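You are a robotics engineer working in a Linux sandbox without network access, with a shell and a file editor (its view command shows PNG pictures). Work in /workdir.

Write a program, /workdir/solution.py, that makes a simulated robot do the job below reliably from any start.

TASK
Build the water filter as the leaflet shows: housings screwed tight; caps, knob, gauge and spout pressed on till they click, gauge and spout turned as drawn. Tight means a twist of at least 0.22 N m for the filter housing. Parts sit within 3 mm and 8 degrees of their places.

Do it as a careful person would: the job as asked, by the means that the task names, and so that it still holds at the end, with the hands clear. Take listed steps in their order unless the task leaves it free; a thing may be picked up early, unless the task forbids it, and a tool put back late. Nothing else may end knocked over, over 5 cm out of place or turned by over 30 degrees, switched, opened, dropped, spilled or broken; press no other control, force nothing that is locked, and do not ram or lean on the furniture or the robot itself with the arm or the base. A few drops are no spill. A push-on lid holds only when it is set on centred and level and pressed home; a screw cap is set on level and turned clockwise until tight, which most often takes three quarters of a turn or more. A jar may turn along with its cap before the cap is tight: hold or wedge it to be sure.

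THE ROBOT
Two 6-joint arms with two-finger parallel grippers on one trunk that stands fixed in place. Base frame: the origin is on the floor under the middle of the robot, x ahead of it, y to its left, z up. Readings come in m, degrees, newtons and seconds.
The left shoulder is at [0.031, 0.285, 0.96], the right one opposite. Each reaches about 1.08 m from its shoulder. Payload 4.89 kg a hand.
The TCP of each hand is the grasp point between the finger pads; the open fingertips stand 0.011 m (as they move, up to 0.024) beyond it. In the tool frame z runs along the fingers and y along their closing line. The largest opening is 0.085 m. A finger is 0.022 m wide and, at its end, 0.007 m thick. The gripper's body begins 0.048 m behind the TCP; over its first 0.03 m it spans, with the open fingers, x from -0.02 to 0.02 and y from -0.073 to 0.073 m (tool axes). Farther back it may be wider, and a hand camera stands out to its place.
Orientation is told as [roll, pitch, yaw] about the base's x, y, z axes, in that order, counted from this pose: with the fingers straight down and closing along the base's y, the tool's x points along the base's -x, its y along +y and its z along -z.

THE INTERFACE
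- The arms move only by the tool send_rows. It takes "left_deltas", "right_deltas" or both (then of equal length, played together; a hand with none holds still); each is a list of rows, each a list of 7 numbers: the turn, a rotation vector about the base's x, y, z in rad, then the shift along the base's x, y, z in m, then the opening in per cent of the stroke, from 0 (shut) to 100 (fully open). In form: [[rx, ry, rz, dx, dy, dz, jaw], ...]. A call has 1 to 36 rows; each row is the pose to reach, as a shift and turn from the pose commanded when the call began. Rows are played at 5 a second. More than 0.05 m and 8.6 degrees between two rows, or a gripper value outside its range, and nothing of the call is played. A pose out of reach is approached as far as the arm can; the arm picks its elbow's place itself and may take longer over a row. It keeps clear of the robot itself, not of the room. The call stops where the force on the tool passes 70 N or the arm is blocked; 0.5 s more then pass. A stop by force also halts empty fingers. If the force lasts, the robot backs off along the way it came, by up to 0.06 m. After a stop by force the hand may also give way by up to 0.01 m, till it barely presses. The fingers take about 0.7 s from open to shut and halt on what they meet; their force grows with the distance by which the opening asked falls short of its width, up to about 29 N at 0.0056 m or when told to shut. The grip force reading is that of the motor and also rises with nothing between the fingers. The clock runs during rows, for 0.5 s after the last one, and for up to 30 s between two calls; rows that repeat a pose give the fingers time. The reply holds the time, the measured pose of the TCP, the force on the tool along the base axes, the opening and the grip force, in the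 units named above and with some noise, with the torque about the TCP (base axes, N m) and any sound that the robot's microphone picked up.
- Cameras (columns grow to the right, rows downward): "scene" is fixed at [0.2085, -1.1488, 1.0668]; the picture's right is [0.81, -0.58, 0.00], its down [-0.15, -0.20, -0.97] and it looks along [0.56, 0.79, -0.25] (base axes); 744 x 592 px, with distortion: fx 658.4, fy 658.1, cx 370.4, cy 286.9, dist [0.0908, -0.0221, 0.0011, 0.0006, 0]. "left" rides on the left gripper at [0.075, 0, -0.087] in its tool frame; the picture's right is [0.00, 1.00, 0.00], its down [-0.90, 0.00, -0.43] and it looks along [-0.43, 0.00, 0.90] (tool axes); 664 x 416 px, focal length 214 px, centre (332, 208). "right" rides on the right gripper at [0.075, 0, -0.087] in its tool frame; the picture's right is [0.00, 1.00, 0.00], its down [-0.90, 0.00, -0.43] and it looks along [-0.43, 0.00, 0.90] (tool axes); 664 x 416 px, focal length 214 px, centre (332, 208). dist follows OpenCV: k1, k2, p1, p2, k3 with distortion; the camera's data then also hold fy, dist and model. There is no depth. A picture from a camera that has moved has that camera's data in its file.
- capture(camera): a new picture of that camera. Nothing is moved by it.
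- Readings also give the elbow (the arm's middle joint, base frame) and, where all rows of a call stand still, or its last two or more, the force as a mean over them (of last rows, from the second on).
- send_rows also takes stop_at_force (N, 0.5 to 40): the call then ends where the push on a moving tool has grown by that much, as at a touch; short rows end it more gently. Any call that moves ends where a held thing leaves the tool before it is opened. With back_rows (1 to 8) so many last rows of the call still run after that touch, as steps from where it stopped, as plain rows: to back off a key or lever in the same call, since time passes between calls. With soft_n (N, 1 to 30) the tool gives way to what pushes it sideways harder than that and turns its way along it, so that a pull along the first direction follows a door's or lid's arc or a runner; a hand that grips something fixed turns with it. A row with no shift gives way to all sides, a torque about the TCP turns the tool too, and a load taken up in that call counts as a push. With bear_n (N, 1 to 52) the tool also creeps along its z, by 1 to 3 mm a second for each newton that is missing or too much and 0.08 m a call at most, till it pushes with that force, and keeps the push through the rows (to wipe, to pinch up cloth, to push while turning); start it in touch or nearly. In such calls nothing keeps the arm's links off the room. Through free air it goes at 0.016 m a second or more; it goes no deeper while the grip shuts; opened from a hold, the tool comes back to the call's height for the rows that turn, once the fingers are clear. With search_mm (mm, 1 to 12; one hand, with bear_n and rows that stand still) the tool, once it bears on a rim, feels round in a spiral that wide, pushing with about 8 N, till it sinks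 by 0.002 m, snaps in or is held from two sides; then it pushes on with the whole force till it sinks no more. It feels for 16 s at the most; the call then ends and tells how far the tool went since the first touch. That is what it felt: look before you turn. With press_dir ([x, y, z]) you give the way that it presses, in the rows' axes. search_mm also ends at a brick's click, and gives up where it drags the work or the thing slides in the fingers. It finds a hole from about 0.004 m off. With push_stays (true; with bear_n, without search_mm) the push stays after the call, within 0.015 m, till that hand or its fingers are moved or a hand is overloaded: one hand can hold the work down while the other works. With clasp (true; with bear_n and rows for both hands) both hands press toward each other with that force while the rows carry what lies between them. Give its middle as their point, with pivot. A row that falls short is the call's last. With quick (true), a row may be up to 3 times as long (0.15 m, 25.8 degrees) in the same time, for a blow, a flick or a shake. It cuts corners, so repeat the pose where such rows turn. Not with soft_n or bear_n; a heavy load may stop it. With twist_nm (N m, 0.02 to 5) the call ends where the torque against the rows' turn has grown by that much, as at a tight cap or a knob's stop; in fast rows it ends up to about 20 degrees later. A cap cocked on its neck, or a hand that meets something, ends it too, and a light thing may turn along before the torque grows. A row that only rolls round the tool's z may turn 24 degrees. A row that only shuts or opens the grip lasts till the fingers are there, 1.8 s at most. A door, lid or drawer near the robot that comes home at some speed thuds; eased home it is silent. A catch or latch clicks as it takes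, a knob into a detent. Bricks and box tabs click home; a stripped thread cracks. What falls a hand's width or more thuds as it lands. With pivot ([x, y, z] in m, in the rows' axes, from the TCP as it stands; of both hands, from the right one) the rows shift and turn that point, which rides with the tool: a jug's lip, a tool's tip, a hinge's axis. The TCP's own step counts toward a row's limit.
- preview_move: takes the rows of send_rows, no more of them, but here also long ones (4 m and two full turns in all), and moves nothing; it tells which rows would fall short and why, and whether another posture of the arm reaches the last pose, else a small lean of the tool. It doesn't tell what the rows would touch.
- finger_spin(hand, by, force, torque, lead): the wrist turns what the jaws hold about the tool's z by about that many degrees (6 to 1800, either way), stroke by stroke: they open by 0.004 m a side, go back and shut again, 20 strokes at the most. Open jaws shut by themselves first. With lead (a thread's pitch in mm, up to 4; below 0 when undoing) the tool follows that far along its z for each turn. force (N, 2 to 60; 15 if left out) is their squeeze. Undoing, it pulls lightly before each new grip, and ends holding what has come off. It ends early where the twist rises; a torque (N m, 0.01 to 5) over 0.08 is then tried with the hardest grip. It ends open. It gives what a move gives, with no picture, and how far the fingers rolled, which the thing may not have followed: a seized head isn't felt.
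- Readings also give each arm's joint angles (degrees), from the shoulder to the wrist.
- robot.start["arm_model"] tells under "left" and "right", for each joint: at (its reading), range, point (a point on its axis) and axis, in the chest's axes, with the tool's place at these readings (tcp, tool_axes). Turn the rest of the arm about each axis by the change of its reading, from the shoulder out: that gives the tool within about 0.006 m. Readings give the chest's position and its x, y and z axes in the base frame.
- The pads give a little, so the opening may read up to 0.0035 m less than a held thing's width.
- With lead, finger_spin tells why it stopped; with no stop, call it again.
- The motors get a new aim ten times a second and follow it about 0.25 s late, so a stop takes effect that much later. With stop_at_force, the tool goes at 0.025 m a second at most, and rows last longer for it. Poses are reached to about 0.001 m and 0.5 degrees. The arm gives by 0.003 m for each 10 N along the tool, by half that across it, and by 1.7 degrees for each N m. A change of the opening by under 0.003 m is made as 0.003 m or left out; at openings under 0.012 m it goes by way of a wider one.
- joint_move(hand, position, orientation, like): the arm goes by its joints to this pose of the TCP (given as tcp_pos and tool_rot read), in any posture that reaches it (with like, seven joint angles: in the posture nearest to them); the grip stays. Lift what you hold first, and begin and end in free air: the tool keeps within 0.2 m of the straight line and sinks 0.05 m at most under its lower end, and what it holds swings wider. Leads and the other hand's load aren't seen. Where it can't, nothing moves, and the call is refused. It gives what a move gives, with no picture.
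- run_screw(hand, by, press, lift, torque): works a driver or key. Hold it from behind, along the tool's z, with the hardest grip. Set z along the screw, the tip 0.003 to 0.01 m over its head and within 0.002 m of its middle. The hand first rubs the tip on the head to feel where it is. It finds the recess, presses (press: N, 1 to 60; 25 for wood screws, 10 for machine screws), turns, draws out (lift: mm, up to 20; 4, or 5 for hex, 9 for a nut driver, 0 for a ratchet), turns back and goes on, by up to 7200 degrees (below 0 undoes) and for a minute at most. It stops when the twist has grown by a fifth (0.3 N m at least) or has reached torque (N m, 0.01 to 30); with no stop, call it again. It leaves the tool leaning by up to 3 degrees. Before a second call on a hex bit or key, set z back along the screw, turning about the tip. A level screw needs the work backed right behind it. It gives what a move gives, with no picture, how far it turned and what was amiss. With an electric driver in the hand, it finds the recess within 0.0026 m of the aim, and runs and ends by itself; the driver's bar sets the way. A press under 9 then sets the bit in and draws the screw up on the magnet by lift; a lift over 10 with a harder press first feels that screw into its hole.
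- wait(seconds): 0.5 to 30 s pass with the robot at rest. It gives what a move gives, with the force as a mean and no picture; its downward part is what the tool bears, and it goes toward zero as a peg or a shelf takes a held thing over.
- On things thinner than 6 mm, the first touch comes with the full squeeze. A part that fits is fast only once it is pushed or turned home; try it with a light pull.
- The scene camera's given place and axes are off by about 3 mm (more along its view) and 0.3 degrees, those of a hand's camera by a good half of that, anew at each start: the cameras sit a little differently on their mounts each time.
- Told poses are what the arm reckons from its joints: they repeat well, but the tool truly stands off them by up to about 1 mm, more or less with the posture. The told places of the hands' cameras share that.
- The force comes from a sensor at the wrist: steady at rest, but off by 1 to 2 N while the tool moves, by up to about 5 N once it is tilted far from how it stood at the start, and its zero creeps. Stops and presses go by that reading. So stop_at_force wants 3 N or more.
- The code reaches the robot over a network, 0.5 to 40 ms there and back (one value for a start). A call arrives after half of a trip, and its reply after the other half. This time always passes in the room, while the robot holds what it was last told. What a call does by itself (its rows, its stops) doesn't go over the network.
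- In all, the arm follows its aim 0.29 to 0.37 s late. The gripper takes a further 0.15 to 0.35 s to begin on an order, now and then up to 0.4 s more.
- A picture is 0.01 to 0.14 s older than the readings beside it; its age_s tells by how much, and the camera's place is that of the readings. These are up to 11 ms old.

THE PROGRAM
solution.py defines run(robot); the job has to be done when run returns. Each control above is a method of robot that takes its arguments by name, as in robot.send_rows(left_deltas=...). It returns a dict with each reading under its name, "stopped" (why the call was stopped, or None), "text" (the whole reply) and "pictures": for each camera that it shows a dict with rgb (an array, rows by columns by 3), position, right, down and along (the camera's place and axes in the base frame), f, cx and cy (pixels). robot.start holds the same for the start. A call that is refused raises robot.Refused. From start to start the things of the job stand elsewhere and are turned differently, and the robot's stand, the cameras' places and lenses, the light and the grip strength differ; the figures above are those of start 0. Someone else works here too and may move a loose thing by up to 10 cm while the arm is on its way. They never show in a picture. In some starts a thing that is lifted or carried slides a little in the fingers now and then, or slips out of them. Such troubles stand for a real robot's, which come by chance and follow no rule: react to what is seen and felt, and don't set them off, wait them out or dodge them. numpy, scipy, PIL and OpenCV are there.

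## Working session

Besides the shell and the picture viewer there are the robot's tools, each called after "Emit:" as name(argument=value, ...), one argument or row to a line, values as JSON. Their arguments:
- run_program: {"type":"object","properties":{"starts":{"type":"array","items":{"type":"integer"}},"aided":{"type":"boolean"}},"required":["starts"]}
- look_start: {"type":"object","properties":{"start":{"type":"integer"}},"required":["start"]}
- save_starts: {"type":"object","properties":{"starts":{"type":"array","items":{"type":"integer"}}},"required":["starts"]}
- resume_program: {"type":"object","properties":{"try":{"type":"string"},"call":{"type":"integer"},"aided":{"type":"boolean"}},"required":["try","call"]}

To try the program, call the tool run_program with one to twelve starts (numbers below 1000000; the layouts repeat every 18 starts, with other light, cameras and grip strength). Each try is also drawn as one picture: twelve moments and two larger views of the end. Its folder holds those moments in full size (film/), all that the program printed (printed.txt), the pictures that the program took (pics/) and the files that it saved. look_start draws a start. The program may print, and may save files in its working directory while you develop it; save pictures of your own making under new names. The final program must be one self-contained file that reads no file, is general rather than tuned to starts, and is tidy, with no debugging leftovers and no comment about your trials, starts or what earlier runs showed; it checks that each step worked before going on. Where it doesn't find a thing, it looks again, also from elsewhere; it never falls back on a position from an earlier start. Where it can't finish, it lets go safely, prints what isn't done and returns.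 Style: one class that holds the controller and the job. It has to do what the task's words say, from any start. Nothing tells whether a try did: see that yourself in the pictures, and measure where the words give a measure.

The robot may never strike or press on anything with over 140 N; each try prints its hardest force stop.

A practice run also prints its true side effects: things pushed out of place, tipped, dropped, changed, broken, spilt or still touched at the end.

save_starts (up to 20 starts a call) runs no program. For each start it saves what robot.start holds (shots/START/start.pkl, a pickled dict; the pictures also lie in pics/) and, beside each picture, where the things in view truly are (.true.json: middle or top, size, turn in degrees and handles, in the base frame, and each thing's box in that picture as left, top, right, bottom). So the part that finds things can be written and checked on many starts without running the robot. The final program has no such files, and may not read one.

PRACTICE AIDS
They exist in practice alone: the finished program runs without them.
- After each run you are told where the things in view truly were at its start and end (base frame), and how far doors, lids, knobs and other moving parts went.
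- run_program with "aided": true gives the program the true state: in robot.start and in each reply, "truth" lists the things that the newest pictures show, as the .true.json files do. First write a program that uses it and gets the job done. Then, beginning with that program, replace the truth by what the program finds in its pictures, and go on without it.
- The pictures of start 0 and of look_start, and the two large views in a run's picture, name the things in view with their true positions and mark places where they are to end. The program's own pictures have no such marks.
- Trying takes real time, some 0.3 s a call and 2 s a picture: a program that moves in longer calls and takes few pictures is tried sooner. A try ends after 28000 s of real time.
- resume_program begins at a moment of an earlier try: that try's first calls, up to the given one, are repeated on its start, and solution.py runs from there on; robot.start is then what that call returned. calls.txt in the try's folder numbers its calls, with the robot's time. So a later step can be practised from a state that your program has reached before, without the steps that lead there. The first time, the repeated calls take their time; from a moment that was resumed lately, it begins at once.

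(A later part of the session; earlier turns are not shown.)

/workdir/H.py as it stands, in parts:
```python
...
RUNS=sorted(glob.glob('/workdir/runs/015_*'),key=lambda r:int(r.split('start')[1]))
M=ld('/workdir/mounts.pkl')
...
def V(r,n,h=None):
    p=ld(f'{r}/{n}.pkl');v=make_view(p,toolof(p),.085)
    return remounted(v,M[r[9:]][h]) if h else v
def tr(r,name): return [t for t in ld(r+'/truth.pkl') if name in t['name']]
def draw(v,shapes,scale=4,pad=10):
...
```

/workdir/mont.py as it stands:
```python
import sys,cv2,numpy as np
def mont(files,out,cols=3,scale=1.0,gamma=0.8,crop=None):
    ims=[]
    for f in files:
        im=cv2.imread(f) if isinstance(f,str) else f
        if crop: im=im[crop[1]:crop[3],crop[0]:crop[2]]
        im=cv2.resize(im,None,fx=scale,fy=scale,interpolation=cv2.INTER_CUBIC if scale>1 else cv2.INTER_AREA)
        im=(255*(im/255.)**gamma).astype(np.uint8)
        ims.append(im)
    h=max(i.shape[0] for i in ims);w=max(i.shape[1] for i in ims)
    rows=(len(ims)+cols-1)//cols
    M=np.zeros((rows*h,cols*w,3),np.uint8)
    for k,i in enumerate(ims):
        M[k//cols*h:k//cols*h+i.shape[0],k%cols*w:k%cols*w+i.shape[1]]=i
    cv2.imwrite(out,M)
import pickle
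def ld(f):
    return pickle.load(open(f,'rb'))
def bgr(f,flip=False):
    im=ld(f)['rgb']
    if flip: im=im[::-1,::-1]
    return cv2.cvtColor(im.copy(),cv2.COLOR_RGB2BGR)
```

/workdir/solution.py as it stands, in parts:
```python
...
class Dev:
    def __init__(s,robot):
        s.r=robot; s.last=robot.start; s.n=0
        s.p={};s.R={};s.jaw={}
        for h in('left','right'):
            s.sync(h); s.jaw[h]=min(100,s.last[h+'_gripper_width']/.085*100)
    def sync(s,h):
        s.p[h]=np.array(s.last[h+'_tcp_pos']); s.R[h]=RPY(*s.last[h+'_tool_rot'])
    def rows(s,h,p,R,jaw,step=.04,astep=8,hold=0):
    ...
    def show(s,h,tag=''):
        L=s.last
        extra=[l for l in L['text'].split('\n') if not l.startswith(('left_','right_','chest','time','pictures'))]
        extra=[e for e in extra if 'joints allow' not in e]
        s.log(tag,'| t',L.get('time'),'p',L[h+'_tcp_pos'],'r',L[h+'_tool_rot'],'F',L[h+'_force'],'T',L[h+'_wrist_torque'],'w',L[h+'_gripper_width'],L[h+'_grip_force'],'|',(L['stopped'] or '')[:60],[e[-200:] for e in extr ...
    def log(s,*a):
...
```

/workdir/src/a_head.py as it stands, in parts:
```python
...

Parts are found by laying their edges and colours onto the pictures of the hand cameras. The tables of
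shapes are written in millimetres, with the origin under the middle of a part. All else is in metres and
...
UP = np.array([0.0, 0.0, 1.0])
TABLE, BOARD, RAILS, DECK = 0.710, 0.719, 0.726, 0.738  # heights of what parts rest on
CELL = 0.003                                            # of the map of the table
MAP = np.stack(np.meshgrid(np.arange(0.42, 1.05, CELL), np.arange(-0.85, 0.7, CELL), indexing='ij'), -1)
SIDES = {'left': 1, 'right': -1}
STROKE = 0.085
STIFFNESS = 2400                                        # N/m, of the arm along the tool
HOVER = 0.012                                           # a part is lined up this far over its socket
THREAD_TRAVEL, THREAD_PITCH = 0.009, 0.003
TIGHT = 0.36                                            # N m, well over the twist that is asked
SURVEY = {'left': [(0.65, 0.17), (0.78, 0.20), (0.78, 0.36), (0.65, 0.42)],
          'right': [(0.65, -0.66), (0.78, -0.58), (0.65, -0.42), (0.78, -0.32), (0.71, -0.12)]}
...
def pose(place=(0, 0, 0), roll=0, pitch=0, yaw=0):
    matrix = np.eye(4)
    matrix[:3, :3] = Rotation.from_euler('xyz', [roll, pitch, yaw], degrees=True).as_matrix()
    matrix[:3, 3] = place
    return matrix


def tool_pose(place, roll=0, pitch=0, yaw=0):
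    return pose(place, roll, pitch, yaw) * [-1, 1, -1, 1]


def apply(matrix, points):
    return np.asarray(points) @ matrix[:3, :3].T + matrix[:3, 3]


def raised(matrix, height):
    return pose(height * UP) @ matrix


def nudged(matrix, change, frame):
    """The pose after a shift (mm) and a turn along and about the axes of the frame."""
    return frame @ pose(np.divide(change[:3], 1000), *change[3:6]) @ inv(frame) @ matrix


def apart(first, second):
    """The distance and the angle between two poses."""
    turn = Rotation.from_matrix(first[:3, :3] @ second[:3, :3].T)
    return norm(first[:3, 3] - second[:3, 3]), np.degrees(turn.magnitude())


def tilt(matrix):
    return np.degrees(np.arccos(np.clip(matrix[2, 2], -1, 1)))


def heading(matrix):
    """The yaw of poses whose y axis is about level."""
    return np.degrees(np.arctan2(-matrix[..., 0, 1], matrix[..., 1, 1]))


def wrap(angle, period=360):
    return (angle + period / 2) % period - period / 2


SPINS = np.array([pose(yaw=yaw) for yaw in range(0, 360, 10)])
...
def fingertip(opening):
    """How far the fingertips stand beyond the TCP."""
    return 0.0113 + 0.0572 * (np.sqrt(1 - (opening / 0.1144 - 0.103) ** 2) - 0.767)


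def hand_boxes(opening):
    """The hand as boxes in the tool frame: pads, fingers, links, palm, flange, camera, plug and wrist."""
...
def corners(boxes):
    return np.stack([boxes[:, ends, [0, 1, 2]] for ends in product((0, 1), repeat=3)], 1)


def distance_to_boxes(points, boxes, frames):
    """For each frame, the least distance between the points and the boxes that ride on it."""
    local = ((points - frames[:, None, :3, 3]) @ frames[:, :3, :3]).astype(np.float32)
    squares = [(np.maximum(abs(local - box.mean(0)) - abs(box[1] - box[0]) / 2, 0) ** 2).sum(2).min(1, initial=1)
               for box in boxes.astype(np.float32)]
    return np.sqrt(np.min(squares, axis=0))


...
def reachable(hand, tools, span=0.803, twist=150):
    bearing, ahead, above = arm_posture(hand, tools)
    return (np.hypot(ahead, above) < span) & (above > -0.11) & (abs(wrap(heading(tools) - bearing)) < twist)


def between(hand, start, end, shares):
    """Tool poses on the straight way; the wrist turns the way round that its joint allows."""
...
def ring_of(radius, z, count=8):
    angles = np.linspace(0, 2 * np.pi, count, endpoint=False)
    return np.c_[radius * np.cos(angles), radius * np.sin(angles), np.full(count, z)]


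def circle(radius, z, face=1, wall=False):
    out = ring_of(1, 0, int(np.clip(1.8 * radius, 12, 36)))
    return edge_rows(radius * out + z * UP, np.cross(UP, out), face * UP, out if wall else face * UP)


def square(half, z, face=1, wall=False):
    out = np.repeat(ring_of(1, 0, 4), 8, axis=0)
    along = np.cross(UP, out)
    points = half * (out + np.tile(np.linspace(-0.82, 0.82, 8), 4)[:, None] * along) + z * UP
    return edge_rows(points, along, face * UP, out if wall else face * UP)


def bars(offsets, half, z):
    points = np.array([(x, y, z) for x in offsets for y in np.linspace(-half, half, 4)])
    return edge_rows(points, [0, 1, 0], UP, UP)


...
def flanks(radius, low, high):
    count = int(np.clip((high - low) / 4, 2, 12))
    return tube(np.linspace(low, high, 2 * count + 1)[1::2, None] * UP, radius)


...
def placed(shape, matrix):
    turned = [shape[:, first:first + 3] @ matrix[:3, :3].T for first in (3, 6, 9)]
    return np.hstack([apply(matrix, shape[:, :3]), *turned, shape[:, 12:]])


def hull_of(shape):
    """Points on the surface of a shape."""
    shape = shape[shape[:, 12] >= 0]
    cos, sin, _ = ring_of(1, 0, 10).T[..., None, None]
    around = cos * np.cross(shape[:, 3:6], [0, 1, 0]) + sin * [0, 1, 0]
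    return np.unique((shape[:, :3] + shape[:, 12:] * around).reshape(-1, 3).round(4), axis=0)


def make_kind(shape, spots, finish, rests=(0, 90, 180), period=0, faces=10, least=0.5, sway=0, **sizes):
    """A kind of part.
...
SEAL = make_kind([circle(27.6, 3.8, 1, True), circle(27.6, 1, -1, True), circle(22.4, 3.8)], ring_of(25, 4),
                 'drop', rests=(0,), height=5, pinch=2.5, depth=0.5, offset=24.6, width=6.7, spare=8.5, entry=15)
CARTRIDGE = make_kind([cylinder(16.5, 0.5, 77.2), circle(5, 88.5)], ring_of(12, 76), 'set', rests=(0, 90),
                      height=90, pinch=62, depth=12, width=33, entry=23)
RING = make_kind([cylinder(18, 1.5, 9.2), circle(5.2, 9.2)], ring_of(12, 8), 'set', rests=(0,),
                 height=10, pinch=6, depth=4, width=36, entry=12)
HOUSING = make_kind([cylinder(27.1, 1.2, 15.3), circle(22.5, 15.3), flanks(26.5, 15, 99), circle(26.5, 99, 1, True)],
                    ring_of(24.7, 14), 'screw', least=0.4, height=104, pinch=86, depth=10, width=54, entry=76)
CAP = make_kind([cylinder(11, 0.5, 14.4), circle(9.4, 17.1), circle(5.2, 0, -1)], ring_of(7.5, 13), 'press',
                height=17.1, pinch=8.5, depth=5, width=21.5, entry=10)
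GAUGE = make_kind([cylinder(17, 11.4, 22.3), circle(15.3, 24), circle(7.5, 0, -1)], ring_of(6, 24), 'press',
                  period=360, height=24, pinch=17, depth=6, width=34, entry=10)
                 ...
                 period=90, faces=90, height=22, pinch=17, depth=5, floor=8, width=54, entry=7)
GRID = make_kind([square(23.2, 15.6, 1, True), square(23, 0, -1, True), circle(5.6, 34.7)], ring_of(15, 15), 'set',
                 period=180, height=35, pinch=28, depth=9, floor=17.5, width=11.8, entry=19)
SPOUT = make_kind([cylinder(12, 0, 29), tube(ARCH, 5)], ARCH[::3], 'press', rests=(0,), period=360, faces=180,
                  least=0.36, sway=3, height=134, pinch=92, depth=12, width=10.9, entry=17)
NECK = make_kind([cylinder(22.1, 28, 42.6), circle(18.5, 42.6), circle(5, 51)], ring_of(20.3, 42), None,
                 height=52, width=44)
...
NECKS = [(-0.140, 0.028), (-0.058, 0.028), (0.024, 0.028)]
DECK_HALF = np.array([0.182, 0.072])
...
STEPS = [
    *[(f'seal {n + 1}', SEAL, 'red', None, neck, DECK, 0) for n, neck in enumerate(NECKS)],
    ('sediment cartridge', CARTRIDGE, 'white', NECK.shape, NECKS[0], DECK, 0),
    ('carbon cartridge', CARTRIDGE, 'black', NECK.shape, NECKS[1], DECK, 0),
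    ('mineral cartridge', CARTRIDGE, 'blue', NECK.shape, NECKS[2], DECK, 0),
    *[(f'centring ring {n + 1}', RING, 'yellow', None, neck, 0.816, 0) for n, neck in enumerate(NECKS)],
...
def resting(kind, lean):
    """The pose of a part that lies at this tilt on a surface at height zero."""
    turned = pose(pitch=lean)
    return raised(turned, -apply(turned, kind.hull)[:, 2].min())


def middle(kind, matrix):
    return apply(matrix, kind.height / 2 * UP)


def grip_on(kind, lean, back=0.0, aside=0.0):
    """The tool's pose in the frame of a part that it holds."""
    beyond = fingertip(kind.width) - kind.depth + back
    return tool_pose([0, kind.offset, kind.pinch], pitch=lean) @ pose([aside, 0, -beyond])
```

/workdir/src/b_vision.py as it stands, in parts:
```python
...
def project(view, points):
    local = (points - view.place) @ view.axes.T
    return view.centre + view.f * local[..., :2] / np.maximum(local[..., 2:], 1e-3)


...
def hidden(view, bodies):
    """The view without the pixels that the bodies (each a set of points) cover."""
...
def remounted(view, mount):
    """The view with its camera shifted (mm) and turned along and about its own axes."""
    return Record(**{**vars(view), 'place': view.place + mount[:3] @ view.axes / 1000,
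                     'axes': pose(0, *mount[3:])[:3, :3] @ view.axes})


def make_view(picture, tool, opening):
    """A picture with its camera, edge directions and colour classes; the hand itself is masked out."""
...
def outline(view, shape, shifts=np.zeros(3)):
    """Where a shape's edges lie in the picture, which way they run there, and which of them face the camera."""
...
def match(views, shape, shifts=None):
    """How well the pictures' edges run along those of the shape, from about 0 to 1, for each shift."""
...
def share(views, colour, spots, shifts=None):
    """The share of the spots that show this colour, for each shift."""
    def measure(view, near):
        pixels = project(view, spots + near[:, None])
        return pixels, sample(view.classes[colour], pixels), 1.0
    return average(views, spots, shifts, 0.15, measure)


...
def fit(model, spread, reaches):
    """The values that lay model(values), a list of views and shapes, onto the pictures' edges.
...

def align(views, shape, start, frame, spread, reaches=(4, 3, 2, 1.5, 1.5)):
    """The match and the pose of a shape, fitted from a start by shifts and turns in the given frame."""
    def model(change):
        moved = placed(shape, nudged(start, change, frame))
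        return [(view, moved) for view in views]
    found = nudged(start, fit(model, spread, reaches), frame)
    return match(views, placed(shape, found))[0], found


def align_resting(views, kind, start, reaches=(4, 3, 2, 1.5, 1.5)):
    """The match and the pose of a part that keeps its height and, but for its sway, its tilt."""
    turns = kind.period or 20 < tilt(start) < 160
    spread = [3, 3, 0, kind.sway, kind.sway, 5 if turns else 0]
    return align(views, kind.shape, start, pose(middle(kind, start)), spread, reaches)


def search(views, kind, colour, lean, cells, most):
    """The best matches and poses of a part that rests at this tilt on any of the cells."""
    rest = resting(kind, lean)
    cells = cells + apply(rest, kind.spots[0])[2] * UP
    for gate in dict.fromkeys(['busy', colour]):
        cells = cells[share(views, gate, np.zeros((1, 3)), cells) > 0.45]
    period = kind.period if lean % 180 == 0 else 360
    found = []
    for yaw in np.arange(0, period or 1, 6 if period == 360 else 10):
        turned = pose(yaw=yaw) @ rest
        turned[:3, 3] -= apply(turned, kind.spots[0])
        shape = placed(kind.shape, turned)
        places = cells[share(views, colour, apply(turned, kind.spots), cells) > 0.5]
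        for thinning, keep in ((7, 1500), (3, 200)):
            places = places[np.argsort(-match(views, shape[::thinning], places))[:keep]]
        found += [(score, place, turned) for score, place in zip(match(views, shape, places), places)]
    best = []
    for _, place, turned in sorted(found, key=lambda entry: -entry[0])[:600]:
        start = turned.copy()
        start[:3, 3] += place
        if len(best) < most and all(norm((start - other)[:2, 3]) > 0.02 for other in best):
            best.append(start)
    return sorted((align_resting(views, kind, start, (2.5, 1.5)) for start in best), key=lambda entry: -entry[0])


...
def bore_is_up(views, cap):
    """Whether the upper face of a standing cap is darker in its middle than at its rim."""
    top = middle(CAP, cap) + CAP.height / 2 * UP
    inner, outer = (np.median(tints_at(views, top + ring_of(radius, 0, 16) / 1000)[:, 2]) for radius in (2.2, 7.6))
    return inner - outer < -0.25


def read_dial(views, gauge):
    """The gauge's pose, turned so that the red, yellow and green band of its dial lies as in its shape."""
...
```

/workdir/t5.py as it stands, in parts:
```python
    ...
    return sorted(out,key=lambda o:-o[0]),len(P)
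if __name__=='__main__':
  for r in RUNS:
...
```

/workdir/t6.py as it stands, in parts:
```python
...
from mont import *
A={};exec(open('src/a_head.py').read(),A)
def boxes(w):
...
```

View /workdir/v/a.png

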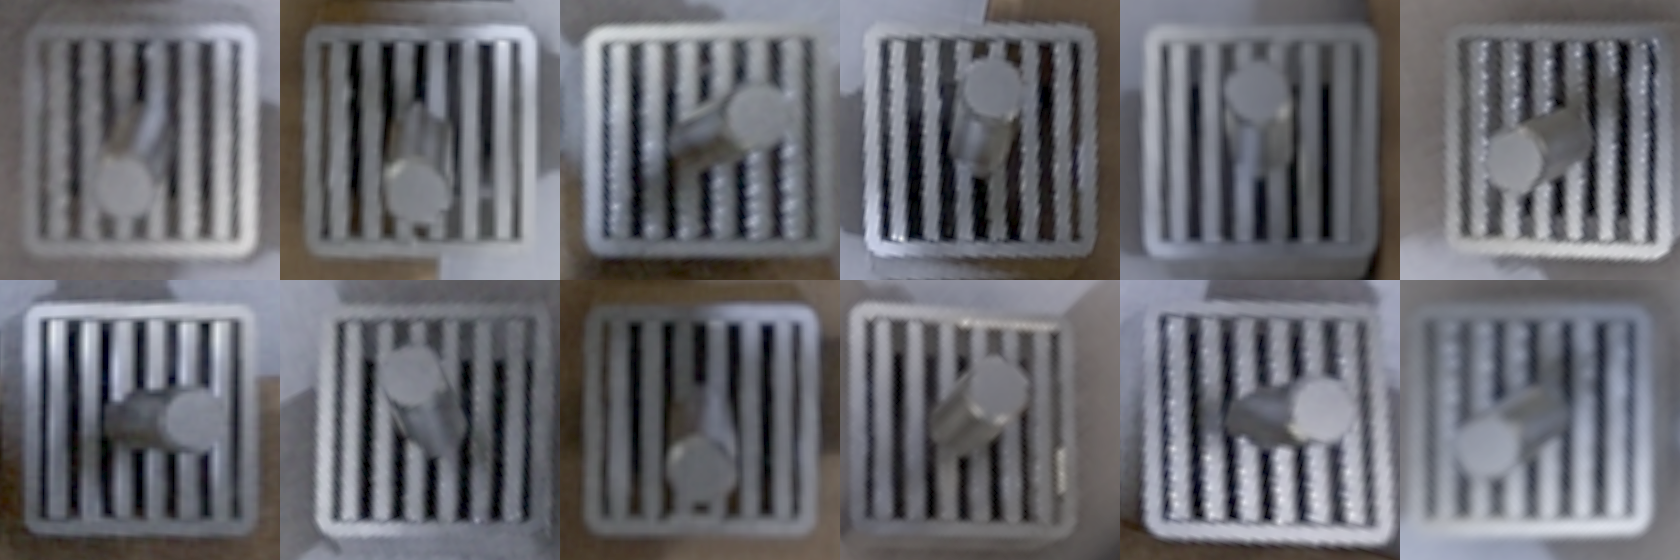

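```bash
cd /workdir && python3 - <<'E'
s=open('src/a_head.py').read()
s=s.replace("""GRID = make_kind([square(23.2, 15.6, 1, True), square(23, 0, -1, True), circle(5.6, 34.7)], ring_of(15, 15), 'set',
                 period=180, height=35, pinch=28, depth=9, floor=17.5, width=11.8, entry=19)""",
"""GRID = make_kind([square(23.1, 15.6, 1, True), square(19.9, 15.6), square(23, 0, -1, True), circle(5.6, 34.7),
                  flanks(5.7, 20, 34), bars([-14.9, -8.3, 8.3, 14.9], 16, 15.6)], ring_of(15, 15), 'set',
                 period=180, height=35, pinch=28, depth=9, floor=17.5, width=11.8, entry=19)""")
open('src/a_head.py','w').write(s)
s=open('src/b_vision.py').read()
s=s.replace('''def align_resting(views, kind, start, reaches=(4, 3, 2, 1.5, 1.5)):
    """The match and the pose of a part that keeps its height and, but for its sway, its tilt."""
    turns = kind.period or 20 < tilt(start) < 160
    spread = [3, 3, 0, kind.sway, kind.sway, 5 if turns else 0]
    return align(views, kind.shape, start, pose(middle(kind, start)), spread, reaches)
''','''def align_resting(views, kind, start, sway=0):
    """The match and the pose of a part that keeps its height and, but for some sway, its tilt."""
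    turns = kind.period or 45 < tilt(start) < 135
    lean = max(sway, kind.sway)
    spread = [3, 3, sway / 4, lean, lean, 5 if turns else 0]
    return align(views, kind.shape, start, pose(middle(kind, start)), spread)


def scan(views, shape, starts, shifts, cost=0.0):
    """The start and shift, as one pose, at which the shape matches best; the cost is taken off per metre."""
    scores = [match(views, placed(shape, start), shifts) - cost * norm(shifts, axis=1) for start in starts]
    start, shift = np.unravel_index(np.argmax(scores), np.shape(scores))
    return pose(shifts[shift]) @ starts[start]


def settle(views, kind, guess):
    """The match and the pose of a loose part near a guess; it may rest flat, or aslant on an edge."""
    shifts = np.array(list(product(np.arange(-9, 9.1), np.arange(-9, 9.1), [0]))) / 1000
    centre = pose(middle(kind, guess))
    rest = min(kind.rests, key=lambda lean: abs(lean - tilt(guess)))
    lowest = apply(guess, kind.hull)[:, 2].min()
    level = min((TABLE, BOARD, RAILS, DECK), key=lambda height: abs(height - lowest))
    flat = pose(yaw=heading(guess)) @ resting(kind, rest)
    flat[:3, 3] += [*(centre[:3, 3] - middle(kind, flat))[:2], level]
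    yaws = (-6, -3, 0, 3, 6) if kind.period or rest == 90 else (0,)
    starts = [nudged(flat, [0, 0, 0, 0, 0, yaw], centre) for yaw in yaws]
    score, flat = align_resting(views, kind, scan(views, kind.shape, starts, shifts))

    starts = [nudged(flat, [0, 0, 0, *lean[:2], 0], centre) for lean in ring_of(12, 0)]
    starts = [raised(start, min(level, BOARD if rest else TABLE) - apply(start, kind.hull)[:, 2].min())
              for start in starts] + [guess]
    other, aslant = align_resting(views, kind, scan(views, kind.shape, starts, shifts[::2]), sway=5)
    return (other, aslant) if other > score + 0.05 and apart(aslant, flat)[1] > 4 else (score, flat)
''')
s=s.replace("def align(views, shape, start, frame, spread, reaches=(4, 3, 2, 1.5, 1.5)):","def align(views, shape, start, frame, spread, reaches=(2.5, 2, 1.5, 1.5)):")
s=s.replace("align_resting(views, kind, start, (2.5, 1.5))","align_resting(views, kind, start)")
s=s.replace("min(level, BOARD if rest else TABLE)","(TABLE if level <= BOARD else level)")
open('src/b_vision.py','w').write(s)
E
cat > src/c_class.py <<'E'
class FilterBuilder:
    """The controller and the job. One hand works at a time; a setback is raised as a RuntimeError."""

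    def __init__(self, robot):
        self.robot = robot
        self.reply = robot.start
        self.hand = 'left'
        self.opening = STROKE
        self.held = None
        self.clicked = False
        self.idle_force = 0.0
        self.mounts = {}
        self.base = None
        self.ground = np.full(MAP.shape[:2], DECK)
        self.back = np.inf
        self.homes = []
        self.parts = [Record(name=name, kind=kind, colour=colour, socket=socket, pose=None, grip=None, doubts=[],
                             seat=pose([*place, height - TABLE], yaw=yaw), fast=False, done=False)
                      for name, kind, colour, socket, place, height, yaw in STEPS]

    def log(self, *words):  #D
        with open('log.txt', 'a') as f:  #D
            print('%6.1f %5.0f' % (self.reply.get('time', 0), time.process_time()), *words, file=f)  #D
  #D
    def note(self, tag, part, score, matrix, view=None, shapes=None):  #D
        centre = middle(part.kind, matrix) if part else apply(matrix, [0, 0, 0.026])  #D
        truth = [t for t in self.reply.get('truth') or [] if norm(np.array(t['centre']) - centre) < 0.04 and  #D
                 (part.name.strip(' 123').split()[-1] if part else 'base') in t['name']]  #D
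        told = ''  #D
        if truth:  #D
            t = min(truth, key=lambda t: norm(np.array(t['centre']) - centre))  #D
            told = 'err %s yaw %.0f tilt %s' % (np.round(1000 * (centre - t['centre']), 1), t['yaw'], t['tilt'])  #D
        self.log('  ', tag, '%.2f' % score, np.round(1000 * centre, 1), 'tilt %.1f yaw %.1f' % (tilt(matrix), heading(matrix)), told)  #D
        if view is not None:  #D
            image = cv2.resize((255 * (view.rgb[..., ::-1] / 255.0) ** 0.6).astype(np.uint8), None, fx=3, fy=3, interpolation=cv2.INTER_CUBIC)  #D
            for shape in shapes or [placed(part.kind.shape, matrix)]:  #D
                pixels, _, seen = outline(view, shape)  #D
                for x, y in np.clip(pixels[seen] * 3 + 1, -999, 9999).round().astype(int).tolist():  #D
                    cv2.circle(image, (x, y), 1, (0, 255, 0), -1)  #D
            x, y = np.clip(project(view, centre) * 3, [250, 250], [1742, 998]).astype(int)  #D
            cv2.imwrite('d_%06.1f_%s_%s.jpg' % (self.reply.get('time', 0), part.name.replace(' ', ''), tag), image[y - 250:y + 250, x - 250:x + 250])  #D
  #D
    # The job

    def build(self):
        try:
            self.get_bearings()
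            for part in self.parts:
                self.install(part)
        except (RuntimeError, self.robot.Refused) as trouble:
            print(f'Stopped: {trouble}.')
            self.log('STOPPED', trouble)  #D
        try:
            self.get_free()
            self.park()
        except (RuntimeError, self.robot.Refused) as trouble:
            print(f'The {self.hand} hand could not be parked: {trouble}.')
        left = [part.name for part in self.parts if not part.done]
        print('Not done: ' + ', '.join(left) + '.' if left else 'The water filter is built.')
        self.log('END', left)  #D

    def install(self, part):
        for attempt in range(9):
            self.log('==', part.name, attempt)  #D
            try:
                view = self.inspect(part)
                if not (part.fast and self.is_seated(part, part.pose)):
                    plan = self.plan(part, part.pose, self.entry_pose(part), direct=True)
                    if plan is None:
                        self.rearrange(part, view)
                        continue
                    self.pick(part, plan, view)
                    self.insert(part, plan)
                    self.confirm(part)
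                part.pose, part.done = self.base @ part.seat, True
                return
            except RuntimeError as setback:
                print(f'{part.name}: {setback}.')
                self.log('SETBACK', setback)  #D
                self.get_free()
        raise RuntimeError(f'the {part.name} could not be fitted')

    def entry_pose(self, part):
        """Where the hand takes a part: a housing to the top of the thread, a seal to the rim of its neck."""
        return raised(self.base @ part.seat, {'screw': THREAD_TRAVEL, 'drop': 0.0135}.get(part.kind.finish, 0))

    def is_seated(self, part, found):
        local = inv(self.base @ part.seat) @ found
        askew = abs(wrap(heading(local), part.kind.period)) if part.kind.period else 0
        return norm(local[:3, 3]) < 0.0025 and max(tilt(local), askew) < 6

    def pick(self, part, plan, view):
        kind = part.kind
        self.use(plan.hand)
        tool = part.pose @ plan.grip
        lift = self.lift_over(part, tool)
        self.travel(raised(tool, lift), kind.opening)
        close = self.look()
        before = part.pose
        if not (self.sight(part, [close], keep=False) and self.sight(part, [view, close])):
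            raise RuntimeError('it is no longer where it was')
        turn = 0 if kind.period or tilt(before) > 45 else heading(before) - heading(part.pose)
        if apart(before, part.pose @ pose(yaw=turn))[1] > 15:
            raise RuntimeError('it lies otherwise than it seemed')
        part.pose = part.pose @ pose(yaw=turn)
        tool = part.pose @ plan.grip
        self.move(raised(tool, lift - 0.008))
        self.move(tool, step=0.006, stop_at_force=6)
        if self.tool()[2, 3] - tool[2, 3] > 0.002:
            raise RuntimeError('the fingers met something on the way down')
        self.squeeze(part)
        part.grip, part.fast = plan.grip, False
        self.move(raised(tool, kind.entry + HOVER if self.on_base(part.pose[:3, 3]) else 0.025), step=0.015)

    def insert(self, part, plan):
        kind = part.kind
        for _ in range(3):
            goal = self.line_up(part, lambda: self.entry_pose(part) @ plan.spin, kind.entry, on_base=True)
            if self.push_home(part, goal):
                break
            self.move(raised(goal @ part.grip, kind.entry + HOVER), step=0.015)
        else:
            raise RuntimeError('it does not go home')
        part.pose = goal
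        if kind.finish == 'screw':
            self.screw(part)
        part.pose, part.fast = self.base @ part.seat, True
        self.release()
        self.withdraw(part)

    def push_home(self, part, goal):
        """Lowers the held part into its socket, feels for the way in if need be, and presses till it clicks."""
        finish, tool = part.kind.finish, goal @ part.grip

        def short():
            return self.tool()[2, 3] - tool[2, 3]

        self.clicked = False
        self.move(raised(tool, 0 if finish == 'drop' else -0.002), step=0.005, stop_at_force=5)
        self.log('   lowered: short %.1f' % (1000 * short()), self.reading('force'))  #D
        if finish != 'drop' and short() > (0.006 if finish == 'press' else 0.002):
            self.bear(10, search_mm=4)
            self.log('   searched: short %.1f' % (1000 * short()), self.reading('force'), self.reply['text'][-300:].split('\n')[-2:])  #D
        if finish != 'press':
            return short() < 0.002
        for force in (18, 26, 34):
            if not self.clicked and short() < 0.006:
                self.bear(force)
                self.log('   pressed', force, 'short %.1f' % (1000 * short()), self.reading('force'), self.clicked)  #D
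        return self.clicked

    def confirm(self, part):
        """Checks in a picture, and if in doubt in a second one, that the part sits in its place."""
        seat = self.base @ part.seat
        views = [self.look()]
        for second in (False, True):
            if second:
                views.append(self.look_at(part, 35))
            sway = 3 if part.kind is not SPOUT else 1
            score, found = align(views, part.kind.shape, seat, pose(middle(part.kind, seat)),
                                 [2, 2, 1, sway, sway, 4 if part.kind.period else 0], (4, 3, 2, 1.5))
            if part.kind is GAUGE:
                found = read_dial(views, found)
            self.note('confirm', part, score, found, views[-1])  #D
            if score > part.kind.least - 0.1 and self.is_seated(part, found):
                return
        raise RuntimeError('it is not seen in its place')

    def rearrange(self, part, view):
        """Sets a part down elsewhere, a step nearer to a pose from which it can be fitted."""
        kind, seat = part.kind, self.entry_pose(part)
        for lean in (lean for lean in kind.rests if lean < tilt(part.pose) + 45):
            yaws = (90, -90, 60, -60, 120, -120, 30, -30, 150, -150) if lean == 90 else (heading(seat),)
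            for spot, yaw in product(self.free_spots(part), yaws):
                rest = pose(spot, yaw=yaw) @ resting(kind, lean)
                plan = self.plan(part, part.pose, rest)
                if plan and (lean == 180 or self.plan(part, rest, pose(spot) if lean else seat, direct=not lean)):
                    self.log('   rearrange', lean, spot.round(3), yaw)  #D
                    self.pick(part, plan, view)
                    self.set_down(part, rest @ plan.spin)
                    return
        raise RuntimeError('there is no way to grip it')

    def set_down(self, part, goal):
        entry = part.kind.entry if part.kind is SPOUT else 0.005
        self.line_up(part, lambda: goal, entry, on_base=False)
        self.move(raised(goal @ part.grip, -0.003), step=0.003, stop_at_force=3.5)
        part.pose = self.tool() @ inv(part.grip)
        self.release()
        self.withdraw(part)

    def get_free(self):
        """Puts back what the hand holds, or else lets go of it, and lifts the hand clear."""
        part = self.held
        if part and self.on_base(part.pose[:3, 3]):
            self.release()
        elif part:
            try:
                self.set_down(part, part.pose)
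            except RuntimeError:
                if self.held:
                    self.move(raised(self.tool(), -0.17), step=0.006, stop_at_force=4)
                    part.pose = None
                    self.release()
        if self.tool()[2, 3] < 0.89:
            self.move(self.within_reach(raised(self.tool(), 0.9 - self.tool()[2, 3])), step=0.025)

    # Screwing

    def screw(self, part):
        """Turns the held housing clockwise, stroke by stroke, till it bears the twist that is asked."""
        axis = pose(part.pose[:3, 3])
        hand, start = self.plan_strokes(part)
        turned, snug, slack = 0.0, False, 0.0
        for _ in range(20):
            if snug and self.tighten(axis, slack):
                return
            arc = axis @ np.array([pose(yaw=-5 * n) for n in range(1, 34)]) @ inv(axis) @ self.tool()
            arc = arc[:np.argmin([*np.isfinite(self.costs(self.hand, part, part.pose, arc)), False])]
            if len(arc) > 2:
                before = heading(self.tool())
                snug = bool(self.play(arc, bear_n=4, press_dir=[0, 0, -1], twist_nm=0.15))
                turned += wrap(before - heading(self.tool()) - 90) + 90
                self.log('   stroke', self.hand, round(turned), snug, self.reading('tcp_pos'), self.reading('force'), self.reading('wrist_torque'))  #D
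            part.pose = raised(self.entry_pose(part), -min(THREAD_TRAVEL, THREAD_PITCH * turned / 360))
            self.release()
            tool = part.pose @ start
            if hand == self.hand and abs(tilt(tool) - tilt(self.tool())) < 3:
                self.move(tool)
            else:
                self.withdraw(part)
                self.use(hand)
                self.travel(raised(tool, self.lift_over(part, tool)), HOUSING.opening)
                self.sight_base(self.look())
                axis = pose(self.entry_pose(part)[:3, 3])
                part.pose[:2, 3] = axis[:2, 3]
                self.move(part.pose @ start, step=0.006, stop_at_force=6)
            slack = self.reading('wrist_torque')[2]
            self.squeeze(part)
        raise RuntimeError('it does not get tight')

    def tighten(self, axis, slack):
        for _ in range(14):
            self.play([axis @ pose(yaw=-2) @ inv(axis) @ self.tool()])
            self.log('   tighten %.3f' % (self.reading('wrist_torque')[2] - slack), self.reply.get('heard'))  #D
            if abs(self.reading('wrist_torque')[2] - slack) >= TIGHT:
                return True
        return False

    def plan_strokes(self, part):
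        """The hand, and its first grip, that can turn the housing farthest with the least lean."""
        choices = []
        for hand, lean in product(SIDES, (0, -8, -16, -24)):
            grips = SPINS @ grip_on(HOUSING, lean)
            seat = self.base @ part.seat
            free = np.isfinite(self.costs(hand, part, seat, seat @ grips, lift=0.05))
            for first, grip in enumerate(grips):
                length = np.argmin([*free[first - np.arange(18)], False])
                worth = length + lean / 4 + 3 * (hand == self.hand) - abs(wrap(heading(seat @ grip) - 80)) / 360
                if length > 3:
                    choices.append((worth, hand, inv(self.entry_pose(part)) @ raised(seat, THREAD_TRAVEL) @ grip))
        if not choices:
            raise RuntimeError('no hand can turn it')
        return max(choices, key=lambda choice: choice[0])[1:]

    # Planning

    def base_shape(self):
        """The edges that show on the base as it is now: its open sockets and the parts on it."""
        done = [part for part in self.parts if part.done]
        housed = [part.seat[0, 3] for part in done if part.kind is HOUSING]
        shapes = [placed(part.socket, pose([*part.seat[:2, 3], 0])) for part in self.parts
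                  if part.socket is not None and not part.done]
        shapes += [placed(part.kind.shape, part.seat) for part in done
                   if part.kind not in (CARTRIDGE, RING) or part.seat[0, 3] not in housed]
        return np.vstack(shapes)

    def on_base(self, points, margin=0.0):
        return (abs(apply(inv(self.base), points)[..., :2]) < DECK_HALF + margin).all(-1)

    def obstacles(self, but=None):
        """Points on all that stands on the table; the space under the spout's arch counts as taken."""
        bodies = [np.zeros((0, 3))]
        for part in self.parts:
            if part.socket is not None and self.base is not None:
                bodies.append(apply(self.base, hull_of(part.socket) + [*part.seat[:2, 3], 0]))
            if part.pose is not None and part is not but and part is not self.held:
                bodies.append(apply(part.pose, part.kind.hull))
                if part.kind is SPOUT:
                    bodies += [bodies[-1][::3] - drop * UP for drop in (0.03, 0.06, 0.09)]
        return np.vstack(bodies)

    def ground_at(self, points):
        cells = np.clip(((points[..., :2] - MAP[0, 0]) / CELL).round().astype(int), 0, np.array(MAP.shape[:2]) - 1)
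        return self.ground[cells[..., 0], cells[..., 1]]

    def headroom(self, boxes, frames):
        """How far the boxes stay over the ground and before the things at the back of the table."""
        points = corners(boxes).reshape(-1, 3) @ frames[:, :3, :3].transpose(0, 2, 1) + frames[:, None, :3, 3]
        before = self.back + 0.5 * (points[..., 2] - TABLE) - points[..., 0]
        return np.minimum(points[..., 2] - self.ground_at(points), before).min(1)

    def gap(self, boxes, frames, but=None):
        """How far the boxes stay from the parts and the sockets."""
        points = self.obstacles(but)
        swept = corners(boxes).reshape(-1, 3) @ frames[:, :3, :3].transpose(0, 2, 1) + frames[:, None, :3, 3]
        near = ((points > swept.min((0, 1)) - 0.03) & (points < swept.max((0, 1)) + 0.03)).all(1)
        return distance_to_boxes(points[near], boxes, frames)

    def costs(self, hand, part, at, tools, lift=0.0):
        """How awkward each tool pose is for holding a part that is at a pose; infinite where it can't be."""
        opened, shut = hand_boxes(part.kind.opening), hand_boxes(part.kind.width)
        fine = reachable(hand, tools) & reachable(hand, raised(tools, lift)) & (abs(tools[:, 2, 1]) < 0.3)
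        fine &= self.headroom(np.vstack([opened[:2], shut[:2]]), tools) > 0.0012
        fine &= self.headroom(opened[2:], tools) > 0.008
        gaps = np.zeros(len(tools))
        if fine.any():
            gaps[fine] = self.gap(opened, raised(tools[fine], 0.004 * (part.kind is SEAL)), but=part)
        costs = 300 * np.maximum(0.012 - gaps, 0) + abs(heading(tools)) / 150 + 10 * abs(tools[:, 2, 1])
        return np.where(gaps > 0.002, costs, np.inf)

    def plan(self, part, start, goal, direct=False):
        """The best hand and grip to take a part from a start to a goal, and how it is then turned there.

        A direct plan leads into the part's socket, for which the hand may only lean a little.
        """
        kind = part.kind
        options = []
        for hand, lean, back, aside in product(SIDES, range(-180, 180, 5), (0, 2, 4, 6, 8), (0, 5, -5)):
            slant = max(abs(abs(lean) - tilt(matrix)) for matrix in (start, goal))
            depth = kind.depth - back / 1000
            lowest = kind.pinch - depth * np.cos(np.radians(lean)) - 0.011 * abs(np.sin(np.radians(lean)))
            if slant < (31 if direct else 58) and depth > -0.0031 and lowest >= kind.floor:
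                effort = slant / 10 + back / 2 + abs(aside) / 3 + (hand != self.hand) / 2
                options.append((effort, hand, grip_on(kind, lean, back / 1000, aside / 1000)))
        sides = np.arange(0, 36, kind.faces // 10)
        alike = np.arange(0, 36, kind.period // 10 or 1)
        ends = (sides[:, None] + alike) % 36
        best = Record(cost=np.inf)
        for effort, hand, grip in sorted(options, key=lambda option: option[0]):
            if effort >= best.cost:
                break
            grips = SPINS @ grip
            picks = self.costs(hand, part, start, start @ grips[sides], kind.height - kind.pinch + 0.04)
            if effort + picks.min() >= best.cost:
                continue
            places = self.costs(hand, part, goal, goal @ grips, kind.entry + HOVER + 0.02)
            totals = effort + picks[:, None] + places[ends]
            side, turn = np.unravel_index(totals.argmin(), totals.shape)
            if totals.min() < best.cost:
                best = Record(cost=totals.min(), hand=hand, grip=grips[sides[side]], spin=SPINS[alike[turn]])
        if best.cost < np.inf: self.log('   plan', best.hand, 'cost %.1f' % best.cost, 'lean %.0f' % (180 - tilt(best.grip)), 'yaw %.0f -> %.0f' % (heading(start @ best.grip), heading(goal @ best.spin @ best.grip)), (1000 * best.grip[:3, 3]).round(1))  #D
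        return best if best.cost < np.inf else None

    def free_spots(self, part):
        """A few level places among the parts' first places, far from everything and near this part."""
        spots = np.dstack([MAP, self.ground])[::4, ::4].reshape(-1, 3)
        border = cv2.convexHull(np.float32(self.homes))
        spots = spots[[cv2.pointPolygonTest(border, (x, y), False) > 0 for x, y, _ in spots.tolist()]]
        around = self.ground_at(spots[:, None] + np.vstack([ring_of(0.015, 0), ring_of(0.035, 0, 16)]))
        spots = spots[(around == spots[:, 2:]).all(1) & (spots[:, 2] <= BOARD)]
        room = np.array([norm(self.obstacles(part)[:, :2] - spot[:2], axis=1).min() for spot in spots])
        worth = np.minimum(room, 0.11) - 0.08 * norm(spots - part.pose[:3, 3], axis=1)
        chosen = []
        for index in np.argsort(-worth):
            if room[index] > 0.035 and all(norm(spots[index] - other) > 0.07 for other in chosen):
                chosen.append(spots[index])
        return chosen[:8]

    def lift_over(self, part, tool):
        """How far a tool that grips the part has to rise till its fingers are well over it."""
        tips = apply(tool, corners(hand_boxes(part.kind.width)[:2]))
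        return apply(part.pose, part.kind.hull)[:, 2].max() + 0.02 - tips[..., 2].min()

    def within_reach(self, tool):
        """The pose, drawn toward the shoulder as far as is needed to reach it."""
        inward = np.array([0.06, 0.42 * SIDES[self.hand], tool[2, 3]]) - tool[:3, 3]
        tools = np.array([pose(share * inward) @ tool for share in np.arange(0, 0.4, 0.01)])
        return tools[np.argmax(reachable(self.hand, tools))]

    # Seeing

    def look(self):
        self.reply = self.robot.capture(camera=self.hand)
        view = make_view(self.reply['pictures'][self.hand], self.tool(), self.reading('gripper_width'))
        view.hand = self.hand
        return remounted(view, self.mounts.get(self.hand, np.zeros(6)))

    def look_at(self, part, yaw):
        points = apply(part.pose, part.kind.hull)
        place = np.array([*points.mean(0)[:2], points[:, 2].max() + 0.05])
        if abs(place[1] - self.base[1, 3]) > 0.19:
            self.use('left' if place[1] > self.base[1, 3] else 'right')
        for lift in np.arange(0, 0.2, 0.015):
            tool = self.within_reach(tool_pose(place + lift * UP, pitch=-10, yaw=yaw) @ pose([0.01, 0, 0]))
            if self.gap(hand_boxes(STROKE), tool[None])[0] > 0.02:
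                break
        self.travel(tool, STROKE)
        return self.look()

    def look_round(self, yaw):
        views = []
        for hand in sorted(SIDES, key=lambda hand: hand != self.hand):
            self.use(hand)
            for x, y in SURVEY[hand]:
                self.travel(self.within_reach(tool_pose([x, y, 0.912], pitch=-10 * (yaw == 0), yaw=yaw)), STROKE)
                views.append(self.look())
        return views

    def get_bearings(self):
        """Finds the base, measures on it how the hand cameras sit, maps the table and finds the parts."""
        for yaw in (0, 50, -50):
            views = self.look_round(yaw)
            if self.find_base(views):
                break
        else:
            raise RuntimeError('the base was not found')
        for hand in sorted(SIDES, key=lambda hand: hand != self.hand):
            self.calibrate(hand)
        views = [remounted(view, self.mounts[view.hand]) for view in views]
        self.map_table(views)
        self.find_parts(views)
        found = [part for part in self.parts if part.pose is not None]
        self.homes = [part.pose[:2, 3] for part in found] + [self.base[:2, 3]]
        self.back = max(x for x, _ in self.homes) + 0.065
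        for part in found:
            if part.kind is SEAL and part.pose[2, 3] > BOARD + 0.004:
                self.ground[norm(MAP - part.pose[:2, 3], axis=2) < 0.04] = RAILS

    def find_base(self, views):
        """Takes each likely neck for each of the three in turn, and tries the base at all yaws about it."""
        cells = np.dstack([MAP, np.full(MAP.shape[:2], TABLE)]).reshape(-1, 3)
        necks = [found[:3, 3] for _, found in search(views, NECK, 'grey', 0, cells, 10)]
        if not necks:
            return False
        shape = self.base_shape()
        starts = [pose(yaw=yaw) @ pose([-u, -v, 0]) for yaw in range(0, 360, 2) for u, v in NECKS]
        start = scan(views, shape[::2], starts, np.array(necks))
        score, base = align(views, shape, start, start, [3, 3, 0, 0, 0, 2], (4, 3, 2, 1.5))
        self.note('base', None, score, base)  #D
        if score > 0.3:
            self.base = base
        return score > 0.3

    def calibrate(self, hand):
        self.use(hand)
        place = apply(self.base, [-0.05 - 0.08 * SIDES[hand], -0.035, 0.145])
        views = []
        for yaw in np.array([-80, 0, 80]) - 25 * SIDES[hand]:
            self.travel(self.within_reach(tool_pose(place, yaw=yaw)), STROKE)
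            views.append(self.look())
        shape = self.base_shape()

        def model(values):
            moved = placed(shape, nudged(self.base, values[:6], self.base))
            return [(remounted(view, values[6:]), moved) for view in views]

        values = fit(model, [3, 3, 0, 0, 0, 3, 3, 3, 4, 0.3, 0.3, 0.3], (8, 6, 5, 4, 3, 2, 1.5, 1.5))
        self.base, self.mounts[hand] = nudged(self.base, values[:6], self.base), values[6:]
        self.note('calibrate %s' % values.round(1), None, np.mean([match([v], s) for v, s in model(values * np.repeat([0, 1], 6))]), self.base)  #D

    def map_table(self, views):
        cells = np.dstack([MAP, np.full(MAP.shape[:2], BOARD)])
        wood = share(views, 'wood', np.zeros((1, 3)), cells.reshape(-1, 3)).reshape(MAP.shape[:2]) > 0.6
        wood = cv2.morphologyEx(wood.astype(np.uint8), cv2.MORPH_OPEN, np.ones((3, 3)))
        wood = cv2.morphologyEx(wood, cv2.MORPH_CLOSE, np.ones((23, 23)))
        self.ground = np.where(self.on_base(cells), DECK, np.where(wood, BOARD, TABLE))

    def is_seen(self, part, views, score, found):
        return score > part.kind.least and share(views, part.colour, apply(found, part.kind.spots))[0] > 0.4

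    def find_parts(self, views):
        """Keeps the loose parts that are still seen where they were, and searches for the others."""
        loose = [part for part in self.parts if not part.done]
        for part in loose:
            if part.pose is not None and not self.is_seen(part, views, *align_resting(views, part.kind, part.pose)):
                part.pose = None
        order = ['red', 'yellow', 'teal', 'blue', 'black', 'white', 'grey', 'busy']
        for part in sorted(loose, key=lambda part: (order.index(part.colour), -part.kind.width)):
            alike = [other for other in loose if other.pose is None and other.kind is part.kind
                     and other.colour == part.colour]
            if alike and alike[0] is part:
                found = self.search_for(part, views, len(alike))
                for other, (score, place) in zip(alike, sorted(found, key=lambda entry: -entry[1][1, 3])):
                    other.pose = place
                    self.note('found ' + other.name, other, score, place)  #D

    def search_for(self, part, views, count):
        """The best few matches and poses for this kind of part, away from all that is known to be something else."""
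        kind = part.kind
        flat = MAP[apply(inv(self.base), np.dstack([MAP, self.ground]))[..., 1] < 0.15]
        cells = []
        for level in (TABLE, BOARD, DECK, *([RAILS] if kind is SEAL else [])):
            raised_cells = np.c_[flat, np.full(len(flat), level)]
            cells.append(raised_cells[self.on_base(raised_cells) == (level == DECK)])
        known = [(middle(other.kind, other.pose), other.kind.width / 2 + other.kind.offset)
                 for other in self.parts if other.pose is not None]
        known += [((self.base @ other.seat)[:3, 3], 0.008) for other in self.parts if other.socket is not None]
        found = []
        for lean in kind.rests:
            found += [(score - 0.15 * sum(norm(place[:3, 3] - spot) < 0.012 for spot in part.doubts), place)
                      for score, place in search(views, kind, part.colour, lean, np.vstack(cells), count + 8)]
            chosen, taken = [], list(known)
            for score, place in sorted(found, key=lambda entry: -entry[0]):
                centre, radius = middle(kind, place), kind.width / 2 + kind.offset
                if score > kind.least - 0.1 and all(norm((centre - at)[:2]) > max(radius, size) for at, size in taken):
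                    chosen.append((score, place))
                    taken.append((centre, radius))
            if len(chosen) >= count and chosen[count - 1][0] > kind.least:
                break
        self.log('   search', part.name, [round(score, 2) for score, _ in chosen[:count + 2]])  #D
        return chosen[:count]

    def inspect(self, part):
        """Looks at a loose part from close by, and finds it anew if it is not there."""
        for yaw in (0, 0, 50, -50):
            if part.pose is None:
                self.find_parts(self.look_round(yaw))
            if part.pose is not None:
                view = self.look_at(part, yaw / 2)
                if self.sight(part, [view]):
                    return view
                part.doubts.append(part.pose[:3, 3])
                part.pose = None
        raise RuntimeError('it was not found')

    def sight(self, part, views, keep=True):
        """Whether the views show a loose part near its pose; if so, the pose is brought up to date."""
        score, found = settle(views, part.kind, part.pose)
        self.note('sight%d' % len(views), part, score, found, views[-1])  #D
        if not self.is_seen(part, views, score + 0.05, found):
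            return False
        if part.kind is GAUGE and tilt(found) < 45:
            found = read_dial(views, found)
        if part.kind is CAP and abs(tilt(found) - 90) > 45 and bore_is_up(views, found) != (tilt(found) > 90):
            found = found @ pose(CAP.height * UP, pitch=180)
            self.log('   turned over: tilt', tilt(found))  #D
        if keep:
            part.pose = found
        return True

    def sight_base(self, view):
        if self.held:
            view = hidden(view, [apply(self.tool() @ inv(self.held.grip), self.held.kind.hull)])
        score, base = align([view], self.base_shape(), self.base, self.base, [2, 2, 0, 0, 0, 0.5], (4, 3, 2, 1.5))
        self.note('base %s' % (1000 * (base - self.base)[:2, 3]).round(1), None, score, base)  #D
        if score < 0.2:
            raise RuntimeError('the base is not where it was')
        self.base = base

    def sight_held(self, view):
        """Measures how the part lies between the fingers, where it may have slid or swung."""
        part, tool = self.held, self.tool()
        kind, guess = part.kind, tool @ inv(part.grip)
        pinch = tool @ pose([0, 0, fingertip(kind.width) - kind.depth])
        spread = [1.5, 0.4, 1.5, 0.5, 2, 3 if kind.period and kind.faces == 10 else 0]
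        score, found = align([view], kind.shape, guess, pinch, spread)
        slides = np.array(list(product(np.arange(-8, 8.1), [0], np.arange(-4, 20.1)))) @ tool[:3, :3].T / 1000
        swings = [nudged(guess, [0, 0, 0, 0, swing, 0], pinch) for swing in range(-30, 31, 3)]
        other, slid = align([view], kind.shape, scan([view], kind.shape, swings, slides, 3), pinch, spread)
        if other > score + 0.08:
            self.log('   slid: %.2f against %.2f' % (other, score))  #D
            score, found = other, slid
        if kind is GAUGE and tilt(found) < 20:
            found = read_dial([view], found)
        self.note('held', part, score, found, view, [placed(kind.shape, found), placed(self.base_shape(), self.base)])  #D
        self.log('      in hand', (1000 * (inv(tool) @ (found - guess))[:3, 3]).round(1), '%.1f deg' % apart(found, guess)[1])  #D
        if score > 0.25:
            part.grip = inv(found) @ tool

    def line_up(self, part, goal, entry, on_base):
        """Carries the held part over a goal (a function that gives it) and corrects its place by sight."""
        height = entry + HOVER
        self.travel(raised(goal() @ part.grip, height))
        for _ in range(3):
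            view = self.look()
            self.sight_held(view)
            if on_base:
                self.sight_base(view)
            tool = raised(goal() @ part.grip, height)
            distance, angle = apart(tool, self.tool())
            if angle > 3 and not np.isfinite(self.costs(self.hand, part, goal(), (goal() @ part.grip)[None])[0]):
                raise RuntimeError('it has slid too far in the fingers')
            self.move(tool, step=0.01)
            if distance < 0.002 and angle < 2:
                break
        self.idle_force = self.reading('force')[2]
        return goal()

    # Moving

    def reading(self, name):
        return self.reply[f'{self.hand}_{name}']

    def tool(self):
        return tool_pose(self.reading('tcp_pos'), *self.reading('tool_rot'))

    def play(self, tools, **options):
        """Plays tool poses as one call and tells why it was stopped, if it was."""
        now = self.tool()
        rows = [[*Rotation.from_matrix(tool[:3, :3] @ now[:3, :3].T).as_rotvec().tolist(),
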